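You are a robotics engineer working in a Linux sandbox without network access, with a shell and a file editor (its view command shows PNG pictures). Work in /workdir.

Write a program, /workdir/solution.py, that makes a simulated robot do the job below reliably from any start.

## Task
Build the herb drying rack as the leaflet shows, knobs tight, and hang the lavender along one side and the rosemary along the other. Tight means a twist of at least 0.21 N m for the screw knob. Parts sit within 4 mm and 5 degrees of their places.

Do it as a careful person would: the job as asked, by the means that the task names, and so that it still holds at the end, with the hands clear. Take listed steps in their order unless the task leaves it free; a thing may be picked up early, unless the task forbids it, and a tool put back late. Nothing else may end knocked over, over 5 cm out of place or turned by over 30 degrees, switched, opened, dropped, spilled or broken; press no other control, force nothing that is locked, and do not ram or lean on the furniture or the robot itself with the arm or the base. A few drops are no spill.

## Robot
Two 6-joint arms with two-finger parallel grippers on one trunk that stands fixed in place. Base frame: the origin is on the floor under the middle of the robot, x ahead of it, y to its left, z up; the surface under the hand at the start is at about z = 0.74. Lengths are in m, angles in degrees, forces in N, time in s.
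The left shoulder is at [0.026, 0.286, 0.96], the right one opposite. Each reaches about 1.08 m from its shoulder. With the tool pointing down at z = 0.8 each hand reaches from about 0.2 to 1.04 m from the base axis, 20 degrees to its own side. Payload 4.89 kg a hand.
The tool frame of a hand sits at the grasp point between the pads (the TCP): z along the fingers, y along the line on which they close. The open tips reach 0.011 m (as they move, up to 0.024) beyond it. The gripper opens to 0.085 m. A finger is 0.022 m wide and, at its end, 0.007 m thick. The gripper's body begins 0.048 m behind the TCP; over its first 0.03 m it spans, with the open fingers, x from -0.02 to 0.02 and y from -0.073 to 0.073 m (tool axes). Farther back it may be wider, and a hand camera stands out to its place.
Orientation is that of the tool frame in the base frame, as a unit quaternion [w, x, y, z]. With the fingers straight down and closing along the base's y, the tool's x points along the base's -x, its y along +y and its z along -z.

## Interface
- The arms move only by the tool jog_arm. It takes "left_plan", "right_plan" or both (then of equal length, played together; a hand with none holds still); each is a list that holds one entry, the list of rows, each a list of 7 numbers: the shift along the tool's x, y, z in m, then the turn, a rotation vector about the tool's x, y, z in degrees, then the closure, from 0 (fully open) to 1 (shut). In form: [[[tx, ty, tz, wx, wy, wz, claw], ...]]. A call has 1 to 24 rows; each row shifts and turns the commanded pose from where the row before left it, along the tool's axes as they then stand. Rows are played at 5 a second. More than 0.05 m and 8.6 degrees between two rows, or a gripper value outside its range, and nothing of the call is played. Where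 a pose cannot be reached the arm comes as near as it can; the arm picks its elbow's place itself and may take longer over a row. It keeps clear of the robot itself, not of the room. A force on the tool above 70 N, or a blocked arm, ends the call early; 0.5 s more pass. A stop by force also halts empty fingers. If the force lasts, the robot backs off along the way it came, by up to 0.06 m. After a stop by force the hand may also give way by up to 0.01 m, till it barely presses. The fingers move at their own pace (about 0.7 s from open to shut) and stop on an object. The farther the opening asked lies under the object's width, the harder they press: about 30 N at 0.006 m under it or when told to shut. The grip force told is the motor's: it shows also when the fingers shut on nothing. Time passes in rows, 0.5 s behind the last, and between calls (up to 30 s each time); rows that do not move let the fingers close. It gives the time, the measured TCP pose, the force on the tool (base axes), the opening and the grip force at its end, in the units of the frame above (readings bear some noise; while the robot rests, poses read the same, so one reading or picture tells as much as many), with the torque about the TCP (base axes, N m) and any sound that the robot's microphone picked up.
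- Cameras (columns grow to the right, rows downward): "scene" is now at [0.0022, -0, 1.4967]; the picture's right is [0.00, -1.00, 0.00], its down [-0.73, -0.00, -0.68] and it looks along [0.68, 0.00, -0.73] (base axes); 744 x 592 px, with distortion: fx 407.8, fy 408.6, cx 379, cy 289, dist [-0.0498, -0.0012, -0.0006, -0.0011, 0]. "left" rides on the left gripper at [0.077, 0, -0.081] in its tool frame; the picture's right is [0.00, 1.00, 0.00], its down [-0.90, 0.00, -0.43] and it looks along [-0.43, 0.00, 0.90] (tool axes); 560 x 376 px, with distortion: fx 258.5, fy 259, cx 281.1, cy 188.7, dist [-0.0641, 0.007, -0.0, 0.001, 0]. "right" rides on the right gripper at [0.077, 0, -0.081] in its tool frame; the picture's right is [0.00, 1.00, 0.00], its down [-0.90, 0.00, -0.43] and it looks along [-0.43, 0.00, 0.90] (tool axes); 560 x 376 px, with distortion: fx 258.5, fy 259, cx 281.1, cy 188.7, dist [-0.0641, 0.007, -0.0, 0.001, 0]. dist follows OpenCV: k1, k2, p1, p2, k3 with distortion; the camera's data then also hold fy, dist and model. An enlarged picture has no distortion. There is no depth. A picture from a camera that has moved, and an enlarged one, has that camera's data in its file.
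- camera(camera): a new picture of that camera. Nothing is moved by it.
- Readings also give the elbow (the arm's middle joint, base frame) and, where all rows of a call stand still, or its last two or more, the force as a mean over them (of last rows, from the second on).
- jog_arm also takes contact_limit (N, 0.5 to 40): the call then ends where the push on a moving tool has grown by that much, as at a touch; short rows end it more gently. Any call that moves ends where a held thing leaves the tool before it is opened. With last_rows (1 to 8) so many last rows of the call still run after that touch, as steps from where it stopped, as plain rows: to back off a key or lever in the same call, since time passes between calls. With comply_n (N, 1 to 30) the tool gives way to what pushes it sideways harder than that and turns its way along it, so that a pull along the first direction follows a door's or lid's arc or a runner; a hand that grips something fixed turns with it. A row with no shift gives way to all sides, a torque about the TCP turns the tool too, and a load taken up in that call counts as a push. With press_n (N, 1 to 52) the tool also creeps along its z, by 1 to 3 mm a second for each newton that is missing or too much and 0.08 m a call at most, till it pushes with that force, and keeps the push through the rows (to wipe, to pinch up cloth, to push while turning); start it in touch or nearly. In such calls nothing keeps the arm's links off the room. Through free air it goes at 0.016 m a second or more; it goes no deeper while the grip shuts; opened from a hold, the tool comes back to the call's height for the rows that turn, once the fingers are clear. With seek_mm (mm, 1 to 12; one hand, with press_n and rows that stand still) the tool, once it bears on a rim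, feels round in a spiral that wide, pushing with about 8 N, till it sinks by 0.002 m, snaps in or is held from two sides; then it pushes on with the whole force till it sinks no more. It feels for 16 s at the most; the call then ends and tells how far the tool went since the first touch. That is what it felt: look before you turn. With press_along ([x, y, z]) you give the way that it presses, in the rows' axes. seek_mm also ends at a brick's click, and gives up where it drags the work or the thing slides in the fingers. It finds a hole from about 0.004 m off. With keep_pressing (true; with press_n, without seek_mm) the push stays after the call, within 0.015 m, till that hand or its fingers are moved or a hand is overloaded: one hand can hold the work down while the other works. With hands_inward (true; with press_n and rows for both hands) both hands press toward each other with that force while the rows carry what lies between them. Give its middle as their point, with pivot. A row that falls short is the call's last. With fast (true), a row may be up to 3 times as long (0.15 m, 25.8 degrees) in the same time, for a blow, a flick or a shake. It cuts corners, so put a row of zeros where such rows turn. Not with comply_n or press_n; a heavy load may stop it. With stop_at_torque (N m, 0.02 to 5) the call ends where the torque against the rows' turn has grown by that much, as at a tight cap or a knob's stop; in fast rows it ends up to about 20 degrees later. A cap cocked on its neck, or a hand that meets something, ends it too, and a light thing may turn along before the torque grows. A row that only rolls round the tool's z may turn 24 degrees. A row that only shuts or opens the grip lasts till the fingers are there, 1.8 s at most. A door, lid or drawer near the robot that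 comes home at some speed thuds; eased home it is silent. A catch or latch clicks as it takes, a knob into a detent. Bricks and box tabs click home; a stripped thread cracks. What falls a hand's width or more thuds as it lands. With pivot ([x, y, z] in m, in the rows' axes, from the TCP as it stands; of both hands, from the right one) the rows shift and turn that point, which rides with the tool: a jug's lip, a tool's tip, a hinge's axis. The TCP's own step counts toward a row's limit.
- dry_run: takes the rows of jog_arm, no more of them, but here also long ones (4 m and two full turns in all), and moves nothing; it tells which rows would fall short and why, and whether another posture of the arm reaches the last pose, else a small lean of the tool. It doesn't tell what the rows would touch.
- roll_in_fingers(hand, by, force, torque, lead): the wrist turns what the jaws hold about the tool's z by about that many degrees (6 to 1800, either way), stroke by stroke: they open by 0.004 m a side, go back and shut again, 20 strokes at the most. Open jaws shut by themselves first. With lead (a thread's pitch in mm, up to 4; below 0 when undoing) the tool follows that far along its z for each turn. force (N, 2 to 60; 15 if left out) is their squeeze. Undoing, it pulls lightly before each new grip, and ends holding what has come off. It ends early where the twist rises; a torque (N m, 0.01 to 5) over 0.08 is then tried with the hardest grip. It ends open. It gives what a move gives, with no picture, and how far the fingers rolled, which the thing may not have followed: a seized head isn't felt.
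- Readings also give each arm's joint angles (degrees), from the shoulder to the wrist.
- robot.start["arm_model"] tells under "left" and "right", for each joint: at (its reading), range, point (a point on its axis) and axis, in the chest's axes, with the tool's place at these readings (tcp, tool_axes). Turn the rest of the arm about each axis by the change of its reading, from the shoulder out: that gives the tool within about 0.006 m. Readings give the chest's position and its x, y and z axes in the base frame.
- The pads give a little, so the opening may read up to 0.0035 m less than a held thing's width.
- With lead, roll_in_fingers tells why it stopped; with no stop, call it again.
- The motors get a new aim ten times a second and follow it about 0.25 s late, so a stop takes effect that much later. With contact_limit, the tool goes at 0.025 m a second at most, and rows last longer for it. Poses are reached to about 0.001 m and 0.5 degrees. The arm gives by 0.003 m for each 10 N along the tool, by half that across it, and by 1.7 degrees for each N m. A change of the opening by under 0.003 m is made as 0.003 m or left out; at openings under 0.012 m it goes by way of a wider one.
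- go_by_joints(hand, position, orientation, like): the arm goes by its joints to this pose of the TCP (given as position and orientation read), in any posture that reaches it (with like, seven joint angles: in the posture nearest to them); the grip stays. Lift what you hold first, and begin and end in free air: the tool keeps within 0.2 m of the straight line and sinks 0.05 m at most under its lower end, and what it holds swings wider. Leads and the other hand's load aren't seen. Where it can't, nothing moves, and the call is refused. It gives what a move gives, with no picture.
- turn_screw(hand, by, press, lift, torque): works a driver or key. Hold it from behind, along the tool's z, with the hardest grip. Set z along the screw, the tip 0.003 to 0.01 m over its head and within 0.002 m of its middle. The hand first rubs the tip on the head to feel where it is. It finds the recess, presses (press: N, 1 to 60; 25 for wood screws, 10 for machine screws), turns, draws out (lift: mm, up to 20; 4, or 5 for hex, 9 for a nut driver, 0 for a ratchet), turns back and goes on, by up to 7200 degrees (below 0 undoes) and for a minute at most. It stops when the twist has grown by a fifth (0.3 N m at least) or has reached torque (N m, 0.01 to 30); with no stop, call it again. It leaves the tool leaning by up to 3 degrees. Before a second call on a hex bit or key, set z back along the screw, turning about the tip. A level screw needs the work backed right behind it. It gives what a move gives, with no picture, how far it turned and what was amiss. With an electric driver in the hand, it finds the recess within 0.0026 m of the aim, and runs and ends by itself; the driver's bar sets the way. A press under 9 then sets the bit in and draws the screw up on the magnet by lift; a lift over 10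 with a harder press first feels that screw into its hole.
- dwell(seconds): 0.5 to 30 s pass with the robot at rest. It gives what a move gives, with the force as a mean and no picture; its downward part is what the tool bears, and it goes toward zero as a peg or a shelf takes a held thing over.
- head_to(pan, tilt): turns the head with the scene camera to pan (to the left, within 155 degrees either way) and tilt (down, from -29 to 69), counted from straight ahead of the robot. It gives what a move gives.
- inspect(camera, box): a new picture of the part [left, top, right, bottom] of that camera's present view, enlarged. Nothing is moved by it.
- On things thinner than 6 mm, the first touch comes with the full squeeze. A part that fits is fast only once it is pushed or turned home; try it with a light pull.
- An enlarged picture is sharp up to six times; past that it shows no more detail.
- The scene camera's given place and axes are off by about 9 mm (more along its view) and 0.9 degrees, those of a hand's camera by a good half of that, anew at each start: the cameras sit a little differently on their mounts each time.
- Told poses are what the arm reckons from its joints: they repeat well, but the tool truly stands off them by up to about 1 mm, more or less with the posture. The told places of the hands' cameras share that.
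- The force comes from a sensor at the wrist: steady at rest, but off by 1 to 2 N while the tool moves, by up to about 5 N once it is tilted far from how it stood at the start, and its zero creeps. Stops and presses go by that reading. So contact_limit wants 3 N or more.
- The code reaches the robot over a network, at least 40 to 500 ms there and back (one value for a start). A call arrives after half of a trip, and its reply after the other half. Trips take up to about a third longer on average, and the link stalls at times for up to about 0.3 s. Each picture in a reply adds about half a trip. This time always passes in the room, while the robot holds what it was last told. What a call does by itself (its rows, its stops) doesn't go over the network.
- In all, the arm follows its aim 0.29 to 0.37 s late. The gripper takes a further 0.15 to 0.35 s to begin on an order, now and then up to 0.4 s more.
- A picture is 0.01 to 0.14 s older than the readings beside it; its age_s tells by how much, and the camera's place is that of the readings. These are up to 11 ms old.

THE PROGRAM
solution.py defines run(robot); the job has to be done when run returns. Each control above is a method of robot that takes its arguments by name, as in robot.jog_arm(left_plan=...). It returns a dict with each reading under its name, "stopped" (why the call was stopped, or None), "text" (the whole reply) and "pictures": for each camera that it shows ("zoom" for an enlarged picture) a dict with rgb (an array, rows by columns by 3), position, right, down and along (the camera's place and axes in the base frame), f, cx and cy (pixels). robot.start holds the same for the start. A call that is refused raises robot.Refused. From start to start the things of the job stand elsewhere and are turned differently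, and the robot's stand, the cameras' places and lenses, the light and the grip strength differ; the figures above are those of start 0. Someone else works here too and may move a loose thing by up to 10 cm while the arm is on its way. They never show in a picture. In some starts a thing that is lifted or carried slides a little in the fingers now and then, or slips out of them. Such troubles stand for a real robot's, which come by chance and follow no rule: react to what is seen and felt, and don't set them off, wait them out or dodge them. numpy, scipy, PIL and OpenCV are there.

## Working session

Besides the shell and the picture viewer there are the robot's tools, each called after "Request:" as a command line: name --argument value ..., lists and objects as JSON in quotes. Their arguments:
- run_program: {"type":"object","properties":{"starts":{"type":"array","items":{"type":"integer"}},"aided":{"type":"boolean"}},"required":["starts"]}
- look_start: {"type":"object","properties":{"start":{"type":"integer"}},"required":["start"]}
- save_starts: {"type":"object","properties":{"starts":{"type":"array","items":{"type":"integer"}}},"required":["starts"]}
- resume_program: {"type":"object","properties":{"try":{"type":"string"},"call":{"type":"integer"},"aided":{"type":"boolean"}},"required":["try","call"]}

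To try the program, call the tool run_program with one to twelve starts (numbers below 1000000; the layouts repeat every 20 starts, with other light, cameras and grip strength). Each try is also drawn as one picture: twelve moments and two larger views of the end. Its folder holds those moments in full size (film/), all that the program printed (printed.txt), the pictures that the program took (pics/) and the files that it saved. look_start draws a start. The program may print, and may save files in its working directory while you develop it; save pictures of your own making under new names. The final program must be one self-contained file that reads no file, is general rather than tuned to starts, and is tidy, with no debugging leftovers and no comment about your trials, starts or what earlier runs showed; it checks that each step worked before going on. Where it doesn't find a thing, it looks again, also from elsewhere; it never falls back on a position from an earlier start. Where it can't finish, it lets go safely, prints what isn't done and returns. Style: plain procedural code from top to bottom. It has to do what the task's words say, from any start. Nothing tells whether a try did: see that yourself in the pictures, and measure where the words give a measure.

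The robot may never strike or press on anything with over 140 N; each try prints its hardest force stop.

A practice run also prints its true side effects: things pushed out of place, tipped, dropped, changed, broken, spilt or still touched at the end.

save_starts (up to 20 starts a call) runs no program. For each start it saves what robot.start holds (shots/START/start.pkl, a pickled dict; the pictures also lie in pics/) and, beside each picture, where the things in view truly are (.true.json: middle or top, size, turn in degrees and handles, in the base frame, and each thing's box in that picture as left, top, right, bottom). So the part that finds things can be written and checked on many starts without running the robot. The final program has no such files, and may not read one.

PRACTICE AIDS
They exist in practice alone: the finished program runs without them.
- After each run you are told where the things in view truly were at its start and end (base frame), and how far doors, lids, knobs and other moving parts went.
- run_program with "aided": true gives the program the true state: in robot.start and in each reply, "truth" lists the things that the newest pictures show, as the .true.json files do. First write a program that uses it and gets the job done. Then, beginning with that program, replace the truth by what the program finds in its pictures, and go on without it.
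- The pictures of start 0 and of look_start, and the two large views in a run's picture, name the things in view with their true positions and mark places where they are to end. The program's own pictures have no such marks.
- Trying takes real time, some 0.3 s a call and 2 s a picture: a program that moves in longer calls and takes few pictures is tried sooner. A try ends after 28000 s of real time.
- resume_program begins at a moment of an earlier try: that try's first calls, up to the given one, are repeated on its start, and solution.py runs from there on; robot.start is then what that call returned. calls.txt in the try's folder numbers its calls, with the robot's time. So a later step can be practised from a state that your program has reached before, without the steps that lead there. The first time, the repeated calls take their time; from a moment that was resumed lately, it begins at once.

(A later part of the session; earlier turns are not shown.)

```bash
cd /workdir; ls; ls src dev runs; wc -l src/*.py; cat src/a_head.py src/b_motion.py
```

```text
dev
mont.py
pics
runs
shots
solution.py
src
start0
tab.py
dev:
cal.pkl
e1.py
e2.py
e3.py
kin.py
m1.py
m2.py
m3.py
m4.py
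m5.py
m6.py
mlib.py
ov.py
pm.py
v0.py

runs:
002_start0
003_start0
004_start0
004_start12
005_start0
005_start16
006_start0
006_start16
006_start3

src:
a_head.py
b_motion.py
c_vision.py
x_exp.py
z_debug.py
   36 src/a_head.py
  170 src/b_motion.py
  259 src/c_vision.py
  116 src/x_exp.py
   23 src/z_debug.py
  604 total
"""Builds the herb drying rack and hangs the herbs on it.

The left hand builds the rack.  The right hand lifts each bunch by its neck and stands it upright, and the left hand
takes it by the collar and hangs it.  Parts are found by their colour, then measured by fitting their edges.
Lengths are in m and angles in degrees.  Heights of parts count from the part's own top unless a name says otherwise.
"""
import cv2
import numpy as np
from scipy.spatial.transform import Rotation

# The robot.
HANDS = ("left", "right")
OPEN = 0.085
UP = np.array([0.0, 0.0, 1.0])
CAMERA_PLACE = np.array([0.077, 0.0, -0.0812])
CAMERA_AXES = np.array([[0.0, 1.0, 0.0], [-0.90226, 0.0, -0.4312], [-0.4312, 0.0, 0.90226]])

# The parts.
TRAY_FLOOR = 0.004
BASE_SIZE = (0.310, 0.120, 0.030)
RECESS_AT, RECESS_DEPTH = 0.055, 0.005
SOCKET_AT, SOCKET_DEPTH = 0.126, 0.0235
DISH_SIZE = (0.100, 0.058, 0.018)
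POST_SIDE, POST_LENGTH, STUD_LENGTH = 0.022, 0.186, 0.0235
RAIL_SIZE = (0.284, 0.058, 0.012)
SLOTS_AT, POCKET_AT, POCKET_DEPTH = (-0.0615, -0.0135, 0.0345, 0.0825), 0.016, 0.003
KNOB_RADIUS, KNOB_HEIGHT = 0.0137, 0.021
COLLAR_RADIUS, COLLAR_LENGTH, NECK_RADIUS, BUNCH_LENGTH = 0.0097, 0.018, 0.0043, 0.143

# What is known while the program runs: the robot, its last reply, each hand's aim, the cameras' errors, the parts.
S = {}


class Trouble(Exception):
    """A step did not work out this time."""


# ---------------------------------------------------------------------------------------------------------- geometry
# A pose is a pair: a place and a matrix of axes.

def turn(vector):
    """The rotation by a rotation vector."""
    return cv2.Rodrigues(np.radians(np.asarray(vector, float)))[0]


def turn_between(a, b):
    """The rotation vector, in the axes a, that turns them into the axes b."""
    return Rotation.from_matrix(a.T @ b).as_rotvec(degrees=True)


def flat(x, y, z, yaw):
    return np.array([x, y, z]), turn([0, 0, yaw])


def down(yaw):
    """Tool axes with the fingers down; at yaw 0 they close along y and the camera is on the robot's side."""
    return turn([0, 0, yaw]) @ np.diag([-1.0, 1.0, -1.0])


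def yaw_of(axes):
    return np.degrees(np.arctan2(-axes[0, 1], axes[1, 1]))


def lean_of(axes):
    return np.degrees(np.arccos(min(1.0, abs(axes[2, 2]))))


def fold(angle, period, middle=0.0):
    return (angle - middle + period / 2) % period - period / 2 + middle


def at(pose, points):
    """Points given in a pose's own frame, seen from outside."""
    return np.asarray(points, float) @ pose[1].T + pose[0]


def within(pose, points):
    return (np.asarray(points, float) - pose[0]) @ pose[1]


def chain(a, b):
    return at(a, b[0]), a[1] @ b[1]


def inverse(pose):
    return -pose[0] @ pose[1], pose[1].T


def nudged(pose, change):
    """The pose shifted along and turned about its own axes."""
    return chain(pose, (change[:3], turn(change[3:6])))


def corners(middle, half):
    return np.asarray(middle) + np.array([[a, b, c] for a in (-1, 1) for b in (-1, 1) for c in (-1, 1)]) * half


def gap(a, b):
    """The level distance between two places."""
    return float(np.hypot(a[0] - b[0], a[1] - b[1]))


# ------------------------------------------------------------------------------------------------------------ motion

def told_tool(hand):
    w, x, y, z = S["reply"][hand + "_orientation"]
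    return np.array(S["reply"][hand + "_position"]), Rotation.from_quat([x, y, z, w]).as_matrix()


def tool(hand):
    """The tool's pose, made to agree with the pose of its camera in the newest picture."""
    place, axes = told_tool(hand)
    shift, twist = S["bias"][hand]
    return place + shift, twist @ axes


def opening(hand):
    return S["reply"][hand + "_grip_width"]


def tip_reach(width):
    """How far the finger tips reach beyond the tool's point at this opening."""
    return np.sqrt(0.0568 ** 2 - (width / 2 - 0.0055) ** 2) - 0.0324


def fell_short(reply):
    return bool(reply["stopped"])


def rows_through(hand, poses, step):
    """Rows from the hand's aim through the poses.  Turns about the vertical keep inside the wrist's range."""
    rows, (place, axes) = [], S["aim"][hand]
    for goal, goal_axes in poses:
        yaws = [fold(yaw_of(a), 360, -20) for a in (axes, goal_axes)]
        level = [turn([0, 0, -yaw]) @ a for yaw, a in zip(yaws, (axes, goal_axes))]
        tip, spin = turn_between(*level), yaws[1] - yaws[0]
        angle = np.hypot(np.linalg.norm(tip), spin)
        count = int(np.ceil(max(np.linalg.norm(goal - place) / step, angle / min(8.0, 400 * step), 1)))
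        first = place
        for share in np.arange(1, count + 1) / count:
            new = first + share * (goal - first), turn([0, 0, yaws[0] + share * spin]) @ level[0] @ turn(share * tip)
            rows.append([*((new[0] - place) @ axes), *turn_between(axes, new[1])])
            place, axes = new
    return rows


def play(plans, **options):
    """Plays rows of six numbers for one hand or both.  Tells whether they ran to their end."""
    count = max(len(rows) for rows in plans.values())
    for first in range(0, count, 24):
        part = {hand: (rows + [[0.0] * 6] * count)[first:min(count, first + 24)] for hand, rows in plans.items()}
        S["reply"] = S["robot"].jog_arm(**options, **{
            hand + "_plan": [[[float(v) for v in row] + [S["claw"][hand]] for row in rows]]
            for hand, rows in part.items()})
        for hand, rows in part.items():
            aim = S["aim"][hand]
            for row in rows:
                aim = nudged(aim, np.array(row))
            error = np.r_[within(aim, tool(hand)[0]), turn_between(aim[1], tool(hand)[1])]
            lost = S["reply"]["stopped"] or "press_n" in options
            S["aim"][hand] = tool(hand) if lost else nudged(aim, 0.25 * error * (np.abs(rows).max() > 0))
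            log_move(hand, options)  #DBG
        if S["reply"]["stopped"]:
            return False
    return True


def set_opening(hand, width):
    S["claw"][hand] = float(np.clip(1 - width / OPEN, 0, 1))


def move(hand, *poses, width=None, step=0.045):
    """Goes through the poses in free air."""
    if width is not None:
        set_opening(hand, width)
    if not play({hand: rows_through(hand, poses, step) + [[0.0] * 6]}):
        raise Trouble(f"the {hand} hand was stopped: {S['reply']['stopped']}")
    if np.linalg.norm(tool(hand)[0] - poses[-1][0]) > 0.006:
        raise Trouble(f"the {hand} hand fell short of its goal")


def feel(hand, *poses, limit=4.0, step=0.005):
    """Goes slowly through the poses.  Tells whether it met something on the way."""
    return not play({hand: rows_through(hand, poses, step)}, contact_limit=limit)


def grip(hand, width):
    set_opening(hand, width)
    play({hand: [[0.0] * 6]})
    return opening(hand)


def raised(pose, by):
    return pose[0] + by * UP, pose[1]


def at_height(pose, z):
    return np.array([pose[0][0], pose[0][1], z]), pose[1]


def travel(hand, goal, height, width=None):
    """Goes up, across at no less than the height, and down to the goal."""
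    here = S["aim"][hand]
    poses = [at_height(pose, height) for pose in (here, goal) if pose[0][2] < height - 0.002]
    move(hand, *poses, goal, width=width)
```

```bash
cd /workdir; cat src/c_vision.py src/z_debug.py
```

```text
# ---------------------------------------------------------------------------------------------------------- pictures

def look(camera, points=None):
    """An undistorted picture, enlarged so that it just shows the points."""
    lens = S["robot"].start["pictures"][camera] if "lens" not in S else S["lens"][camera]
    height, width = lens["rgb"].shape[:2]
    box = np.array([0, 0, width, height])
    if points is not None:
        told = S["scene"] if camera == "scene" else chain(tool(camera), (CAMERA_PLACE, CAMERA_AXES.T))
        seen = within(nudged(told, S["error"][camera]), np.reshape(points, (-1, 3)))
        xy = np.clip(seen[:, :2] / np.maximum(seen[:, 2:], 0.02), -1.3, 1.3)
        uv = xy * (1 + lens["dist"][0] * (xy ** 2).sum(1, keepdims=True)) * lens["f"] + [lens["cx"], lens["cy"]]
        size = box[2:] * np.clip(((np.ptp(uv, axis=0) + 8) / box[2:]).max(), 1 / 6, 1)
        corner = np.clip((uv.min(0) + uv.max(0) - size) / 2, 0, box[2:] - size)
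        box = np.r_[corner, corner + size]
    shot = S["robot"].inspect(camera=camera, box=[int(round(v)) for v in box])["pictures"]["zoom"]
    u, _, vt = np.linalg.svd(np.array([shot["right"], shot["down"], shot["along"]]).T)
    pic = {"camera": camera, "told": (np.array(shot["position"]), u @ vt), "rgb": shot["rgb"], "f": shot["f"],
           "middle": np.array([shot["cx"], shot["cy"]])}
    pic["pose"] = nudged(pic["told"], S["error"][camera])
    if camera == "scene":
        S["scene"] = pic["told"]
    else:
        pic["tool"] = chain(pic["told"], inverse((CAMERA_PLACE, CAMERA_AXES.T)))
        pic["opening"] = opening(camera)
        place, axes = told_tool(camera)
        S["bias"][camera] = pic["tool"][0] - place, pic["tool"][1] @ axes.T
    log_pic(pic)  #DBG
    return pic


def project(pic, points, pose=None):
    seen = within(pose or pic["pose"], points)
    return seen[..., :2] / np.maximum(seen[..., 2:], 1e-3) * pic["f"] + pic["middle"]


def sample(image, uv):
    uv = uv.astype(np.float32)
    return cv2.remap(image, uv[..., 0], uv[..., 1], cv2.INTER_LINEAR, borderMode=cv2.BORDER_REPLICATE)


def in_view(pic, points, past_fingers=True):
    """Which of the points lie in the picture and are not hidden by the camera's own gripper."""
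    uv = project(pic, points)
    seen = ((uv > 3) & (uv < np.array(pic["rgb"].shape[1::-1]) - 4)).all(-1)
    if "tool" in pic and past_fingers:
        eye, local = within(pic["tool"], pic["pose"][0]), within(pic["tool"], points)
        half, tip = pic["opening"] / 2, tip_reach(pic["opening"])
        for x in (0.018, 0.011, 0.0, -0.011):
            share = (eye[0] - x) / np.maximum(eye[0] - local[..., 0], 1e-6)
            y = np.abs(eye[1] + share * (local[..., 1] - eye[1])) - half
            back = tip - eye[2] - share * (local[..., 2] - eye[2])
            finger = (x < 0.012) & (back > -0.001) & (y > 0.0005) & (y < 0.009 + 0.4 * back)
            linkage = (back > 0.033) & (y > -0.002 - 0.5 * (back - 0.033)) & (y < 0.06)
            seen &= ~((share < 1) & (finger | linkage))
    return seen


# ------------------------------------------------------------------------------------------------------ edge fitting
# An outline is an array of short strokes, each a pair of points on an edge of the part.

def line(a, b, count, trim=0.1):
    a, b = np.array(a, float), np.array(b, float)
    points = a + (b - a) * np.linspace(trim, 1 - trim, count)[:, None]
    return np.stack([points, points + (b - a) / np.linalg.norm(b - a) * 1e-4], 1)


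def ring(middle, radius, count, first=0.0, last=360.0):
    angles = np.radians(first + (last - first) * (np.arange(count)[:, None] + 0.5) / count + [0, 0.5])
    return middle + radius * np.stack([np.cos(angles), np.sin(angles), 0 * angles], -1)


def frame(middle, half_x, half_y, count_x, count_y, trim=0.1):
    ends = middle + np.array([[-1, -1, 0], [1, -1, 0], [1, 1, 0], [-1, 1, 0], [-1, -1, 0]]) * [half_x, half_y, 0]
    return np.concatenate([line(ends[k], ends[k + 1], (count_x, count_y)[k % 2], trim) for k in range(4)])


def flanks(eye, radius, top, bottom, count):
    """The two lines where an upright cylinder turns out of sight."""
    away = np.arctan2(eye[1], eye[0])
    spread = np.arccos(min(1.0, radius / max(np.hypot(eye[0], eye[1]), 1e-6)))
    feet = [radius * np.array([np.cos(away + s * spread), np.sin(away + s * spread), 0]) for s in (-1, 1)]
    return np.concatenate([line(foot + top * UP, foot + bottom * UP, count) for foot in feet])


def edge_offsets(pic, strokes, reach):
    """For each stroke in the picture: its normal, the way to the likeliest edge along it, and that edge's strength."""
    if "smooth" not in pic:
        pic["smooth"] = cv2.GaussianBlur(12 * np.sqrt(pic["rgb"].astype(np.float32) + 4), (0, 0), 0.9)
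    along = strokes[:, 1] - strokes[:, 0]
    along /= np.linalg.norm(along, axis=1, keepdims=True) + 1e-12
    normal = along[:, ::-1] * [-1, 1]
    steps = np.arange(-np.ceil(reach) - 1.5, np.ceil(reach) + 1.6, 0.5)
    across = strokes[:, :1] + normal[:, None] * steps[:, None]
    profile = np.mean([sample(pic["smooth"], across + k * along[:, None]) for k in (-3, -1, 1, 3)], 0)
    slope = np.linalg.norm(profile[:, 2:] - profile[:, :-2], axis=2)
    peaks = (slope[:, 1:-1] >= slope[:, 2:]) & (slope[:, 1:-1] > slope[:, :-2])
    merit = peaks * np.sqrt(slope[:, 1:-1]) * np.exp(-0.5 * (steps[2:-2] / reach) ** 2)
    best, rows = merit.argmax(1) + 1, np.arange(len(slope))
    a, b, c = (slope[rows, best + k] for k in (-1, 0, 1))
    offset = steps[best + 1] + 0.25 * (a - c) / np.minimum(a - 2 * b + c, -1e-6)
    return normal, offset, b * (merit.max(1) > 0)


def fit_edges(pics, model, spreads, reach, past_fingers=True):
    """Finds the numbers, each expected within its spread of zero, that lay a model's outlines on the pictures' edges.

    model(numbers) gives for each picture the outline and the camera's pose.  The edges are first sought as far away as
    reach.  Gives the numbers, the share of the visible strokes that lie on an edge, and the share that is visible.
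    """
    spreads = np.array(spreads, float)
    numbers = np.zeros(len(spreads))

    def strokes(values):
        return [project(pic, outline, pose) for pic, (outline, pose) in zip(pics, model(values))]

    scales = [pic["f"] / np.median(np.linalg.norm(outline[:, 0] - pose[0], axis=1))
              for pic, (outline, pose) in zip(pics, model(numbers))]
    for span in np.geomspace(max(reach, 0.001), 0.0005, 6):
        found = []
        for pic, (outline, pose), uv, scale in zip(pics, model(numbers), strokes(numbers), scales):
            pixels = max(2.0, span * scale)
            normal, offset, strength = edge_offsets(pic, uv, pixels)
            seen = in_view({**pic, "pose": pose}, outline[:, 0], past_fingers)
            found.append((uv[:, 0] + normal * offset[:, None], normal, seen, seen & (strength > 1.6),
                          np.full(len(uv), pixels), np.full(len(uv), 0.4 + 0.00015 * scale)))
        edge, normal, seen, usable, pixels, noise = (np.concatenate(part) for part in zip(*found))

        def misses(values):
            return ((np.concatenate(strokes(values))[:, 0] - edge) * normal).sum(1)

        miss = misses(numbers)
        slopes = np.stack([misses(numbers + 1e-3 * step) - miss for step in np.diag(spreads)], 1) * 1e3
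        change = np.zeros(len(spreads))
        for narrowing in (1.5, 2.5, 3.5, 4.5):
            weight = usable / (1 + ((miss + slopes @ change) / np.maximum(noise, pixels / narrowing)) ** 2) ** 2
            weight *= min(1.0, 40 / max(usable.sum(), 1)) / noise ** 2
            change = -np.linalg.solve(slopes.T @ (slopes * weight[:, None]) + np.eye(len(spreads)),
                                      slopes.T @ (weight * miss) + numbers / spreads)
        numbers = numbers + change * spreads
    on_edge = usable & (np.abs(misses(numbers)) < 1.6 * noise)
    log_fit(pics, strokes(numbers), on_edge, seen)  #DBG
    return numbers, on_edge.sum() / max(seen.sum(), 12), seen.mean()


def fit_part(pics, outline, pose, spreads, reach):
    """Refines a part's pose.  outline(eye) is the part's outline as seen from a place in its own frame."""
    outlines = [outline(within(pose, pic["pose"][0])) for pic in pics]
    change, support, shown = fit_edges(
        pics, lambda v: [(at(nudged(pose, v), o), pic["pose"]) for o, pic in zip(outlines, pics)], spreads, reach)
    log(f"fit {outline.__name__} d={(change[:3] * 1e3).round(2)} {change[3:].round(2)} sup={support:.2f} shown={shown:.2f} at={(nudged(pose, change)[0] * 1e3).round(1)} yaw={yaw_of(nudged(pose, change)[1]):.2f}")  #DBG
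    return nudged(pose, change), support


def lying(shift, spin):
    """Spreads for a part that rests flat at a known height."""
    return [shift, shift, 0.0003, 0.05, 0.05, spin]


# ---------------------------------------------------------------------------------------------- outlines of the parts

def pad_outline(width):
    half, tip, strokes = width / 2, tip_reach(width), []
    slant = np.array([0.066, tip + 0.081]) / np.hypot(0.066, tip + 0.081)
    crest_x, crest_z = 0.006 + 0.005 * slant[1], tip - 0.005 + 0.005 * slant[0]
    for inner, rubber, outer in np.outer((-1, 1), half + np.array([0, 0.0015, 0.0065])):
        strokes += [line((-0.006, inner, tip), (0.006, inner, tip), 10),
                    line((-0.011, inner, tip - 0.005), (-0.011, inner, tip - 0.022), 10),
                    line((0.011, outer, tip - 0.005), (0.011, outer, tip - 0.0375), 10),
                    line((0.011, rubber, tip - 0.005), (0.011, rubber, tip - 0.0375), 8),
                    line((crest_x, inner, crest_z), (crest_x, outer, crest_z), 8, 0.2),
                    line((0.011, rubber, tip - 0.0375), (0.011, outer, tip - 0.0375), 5, 0.2)]
    return np.concatenate(strokes)


def base_outline(eye):
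    strokes = [frame((0, 0, 0), BASE_SIZE[0] / 2, BASE_SIZE[1] / 2, 30, 14, 0.04)]
    for side in (-1, 1):
        strokes += [frame((side * SOCKET_AT, 0, 0), 0.0113, 0.0113, 5, 5, 0.15),
                    frame((side * RECESS_AT, 0, 0), 0.0513, 0.0303, 8, 5)]
    return np.concatenate(strokes)


def dish_outline(eye):
    """The outer side of the rim, or the foot of a wall that faces the eye, and the inner side of the rim."""
    half = np.array([DISH_SIZE[0] / 2, DISH_SIZE[1] / 2])
    strokes = []
    for axis, side in ((0, -1), (0, 1), (1, -1), (1, 1)):
        out, along = side * np.eye(3)[axis], np.eye(3)[1 - axis] * (half[1 - axis] - 0.007)
        facing = eye @ out - half[axis] > 0.02 * eye[2]
        middle = out * half[axis] - UP * (DISH_SIZE[2] - 0.003 if facing else 0.0012)
        strokes.append(line(middle - along, middle + along, (12, 16)[axis], 0.03))
    return np.concatenate(strokes)


def post_outline(eye):
    """The top and the two long edges that bound the shaft; the origin is the middle of the wooden top."""
    half = POST_SIDE / 2
    feet = np.array([[-1, -1, 0], [1, -1, 0], [1, 1, 0], [-1, 1, 0]]) * (half - 0.0002)
    bearing = fold(np.degrees(np.arctan2(feet[:, 1] - eye[1], feet[:, 0] - eye[0])), 360,
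                   np.degrees(np.arctan2(-eye[1], -eye[0])))
    strokes = [frame((0, 0, -0.0003), half, half, 6, 6, 0.15), stud_outline(eye)]
    if np.hypot(eye[0], eye[1]) > 0.03:
        strokes += [line(foot, foot - 0.15 * UP, 12, 0.03) for foot in feet[[bearing.argmin(), bearing.argmax()]]]
    return np.concatenate(strokes)


def stud_outline(eye):
    return np.concatenate([ring(STUD_LENGTH * UP, 0.0018, 10), flanks(eye, 0.003, STUD_LENGTH - 0.001, 0.013, 5)])


def held_post_outline(eye):
    """The whole post, with the lower edge of the face that is turned to the eye."""
    half = POST_SIDE / 2
    out = np.array([np.sign(eye[0]), 0, 0])
    foot = half * out - (POST_LENGTH - 0.0012) * UP
    return np.concatenate([post_outline(eye), line(foot - [0, 0.008, 0], foot + [0, 0.008, 0], 12)])


def rail_outline(eye):
    length, half = RAIL_SIZE[0] / 2, RAIL_SIZE[1] / 2
    strokes = []
    for s in (-1, 1):
        stops = sorted([-length, length] + [s * x + t for x in SLOTS_AT for t in (-0.006, 0.006)])
        strokes += [line((s * length, -half, 0), (s * length, half, 0), 8), ring((s * SOCKET_AT, 0, 0), 0.00375, 12)]
        strokes += [line((a, s * half, 0), (b, s * half, 0), 6) for a, b in zip(stops[::2], stops[1::2])]
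        for x in s * np.array(SLOTS_AT):
            strokes += [line((x - 0.011, s * 0.005, 0), (x + 0.011, s * 0.005, 0), 4, 0.15),
                        line((x - 0.006, s * 0.0096, -POCKET_DEPTH), (x + 0.006, s * 0.0096, -POCKET_DEPTH), 2, 0.3)]
            for t in (-1, 1):
                strokes += [line((x + t * 0.011, s * 0.005, 0), (x + t * 0.011, s * 0.027, 0), 3, 0.2),
                            line((x + t * 0.006, s * 0.0096, -POCKET_DEPTH),
                                 (x + t * 0.006, s * 0.027, -POCKET_DEPTH), 3, 0.2)]
    return np.concatenate(strokes)


def knob_outline(eye):
    """The far half of the shoulder, the flanks and the near half of the foot."""
    away = np.degrees(np.arctan2(eye[1], eye[0]))
    spread = np.degrees(np.arccos(min(1.0, KNOB_RADIUS / max(np.hypot(eye[0], eye[1]), 1e-6))))
    strokes = [ring(-0.006 * UP, KNOB_RADIUS, 24, away + spread, away + 360 - spread)]
    if spread > 30:
        strokes += [ring(-KNOB_HEIGHT * UP, KNOB_RADIUS, 10, away - spread, away + spread),
                    flanks(eye, KNOB_RADIUS, -0.006, -KNOB_HEIGHT, 4)]
    return np.concatenate(strokes)


def bunch_outline(eye):
    """The collar and the neck; the origin is the middle of the collar's end, and the herbs lie along -z."""
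    away = np.degrees(np.arctan2(eye[1], eye[0]))
    strokes = [flanks(eye, COLLAR_RADIUS, 0, -COLLAR_LENGTH, 8),
               flanks(eye, NECK_RADIUS, -COLLAR_LENGTH - 0.014, -COLLAR_LENGTH - 0.03, 8)]
    for z, shown in ((0.0, eye[2] > 0), (-COLLAR_LENGTH, eye[2] < -COLLAR_LENGTH)):
        strokes.append(ring(z * UP, COLLAR_RADIUS - 0.0003, 12, away - 75, away + 75))
        if shown:
            strokes.append(ring(z * UP, COLLAR_RADIUS - 0.0003, 12, away + 105, away + 255))
    return np.concatenate(strokes)


import pickle, os, time
LOG = open("log.txt", "w")
np.set_printoptions(suppress=True, linewidth=200)
def log(*a):
    print(*a, file=LOG, flush=True)
def log_move(hand, options):
    r = S["reply"]; p, R = tool(hand)
    extra = [l[:110] for l in r["text"].split("\n") if not l.startswith(("left_", "right_", "time", "chest", "head", "left joints", "right joints"))]
    log(f"  t={r['time']:.0f} {hand[0]} p={(p * 1e3).round(1)} z={np.degrees(R[:2, 2]).round(1)} yaw={yaw_of(R):.1f} F={r[hand + '_wrist_force']} w={r[hand + '_grip_width'] * 1e3:.1f} g={r[hand + '_gripper_force']:.0f}", options or "", extra or "")
def log_pic(pic):
    S["n"] = S.get("n", 0) + 1; pic["n"] = S["n"]
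    d = {k: v for k, v in pic.items() if k != "rgb"}
    d["png"] = cv2.imencode(".png", pic["rgb"])[1]; d["table"] = S.get("table")
    pickle.dump(d, open(f"p{S['n']:03d}.pkl", "wb")); log(f"pic {S['n']} {pic['camera']} f={pic['f']:.0f}")
def log_fit(pics, uvs, good, seen):
    k = 0; out = []
    for pic, uv in zip(pics, uvs):
        out.append((pic["n"], uv[:, 0].astype(np.float32), good[k:k + len(uv)], seen[k:k + len(uv)])); k += len(uv)
    with open("fits.pkl", "ab") as f: pickle.dump(out, f)
def save_state(tag):
    pickle.dump({k: v for k, v in S.items() if k not in ("robot",)}, open(f"state_{tag}.pkl", "wb"))
    log(f"STATE {tag} t={S['reply']['time']}")
```

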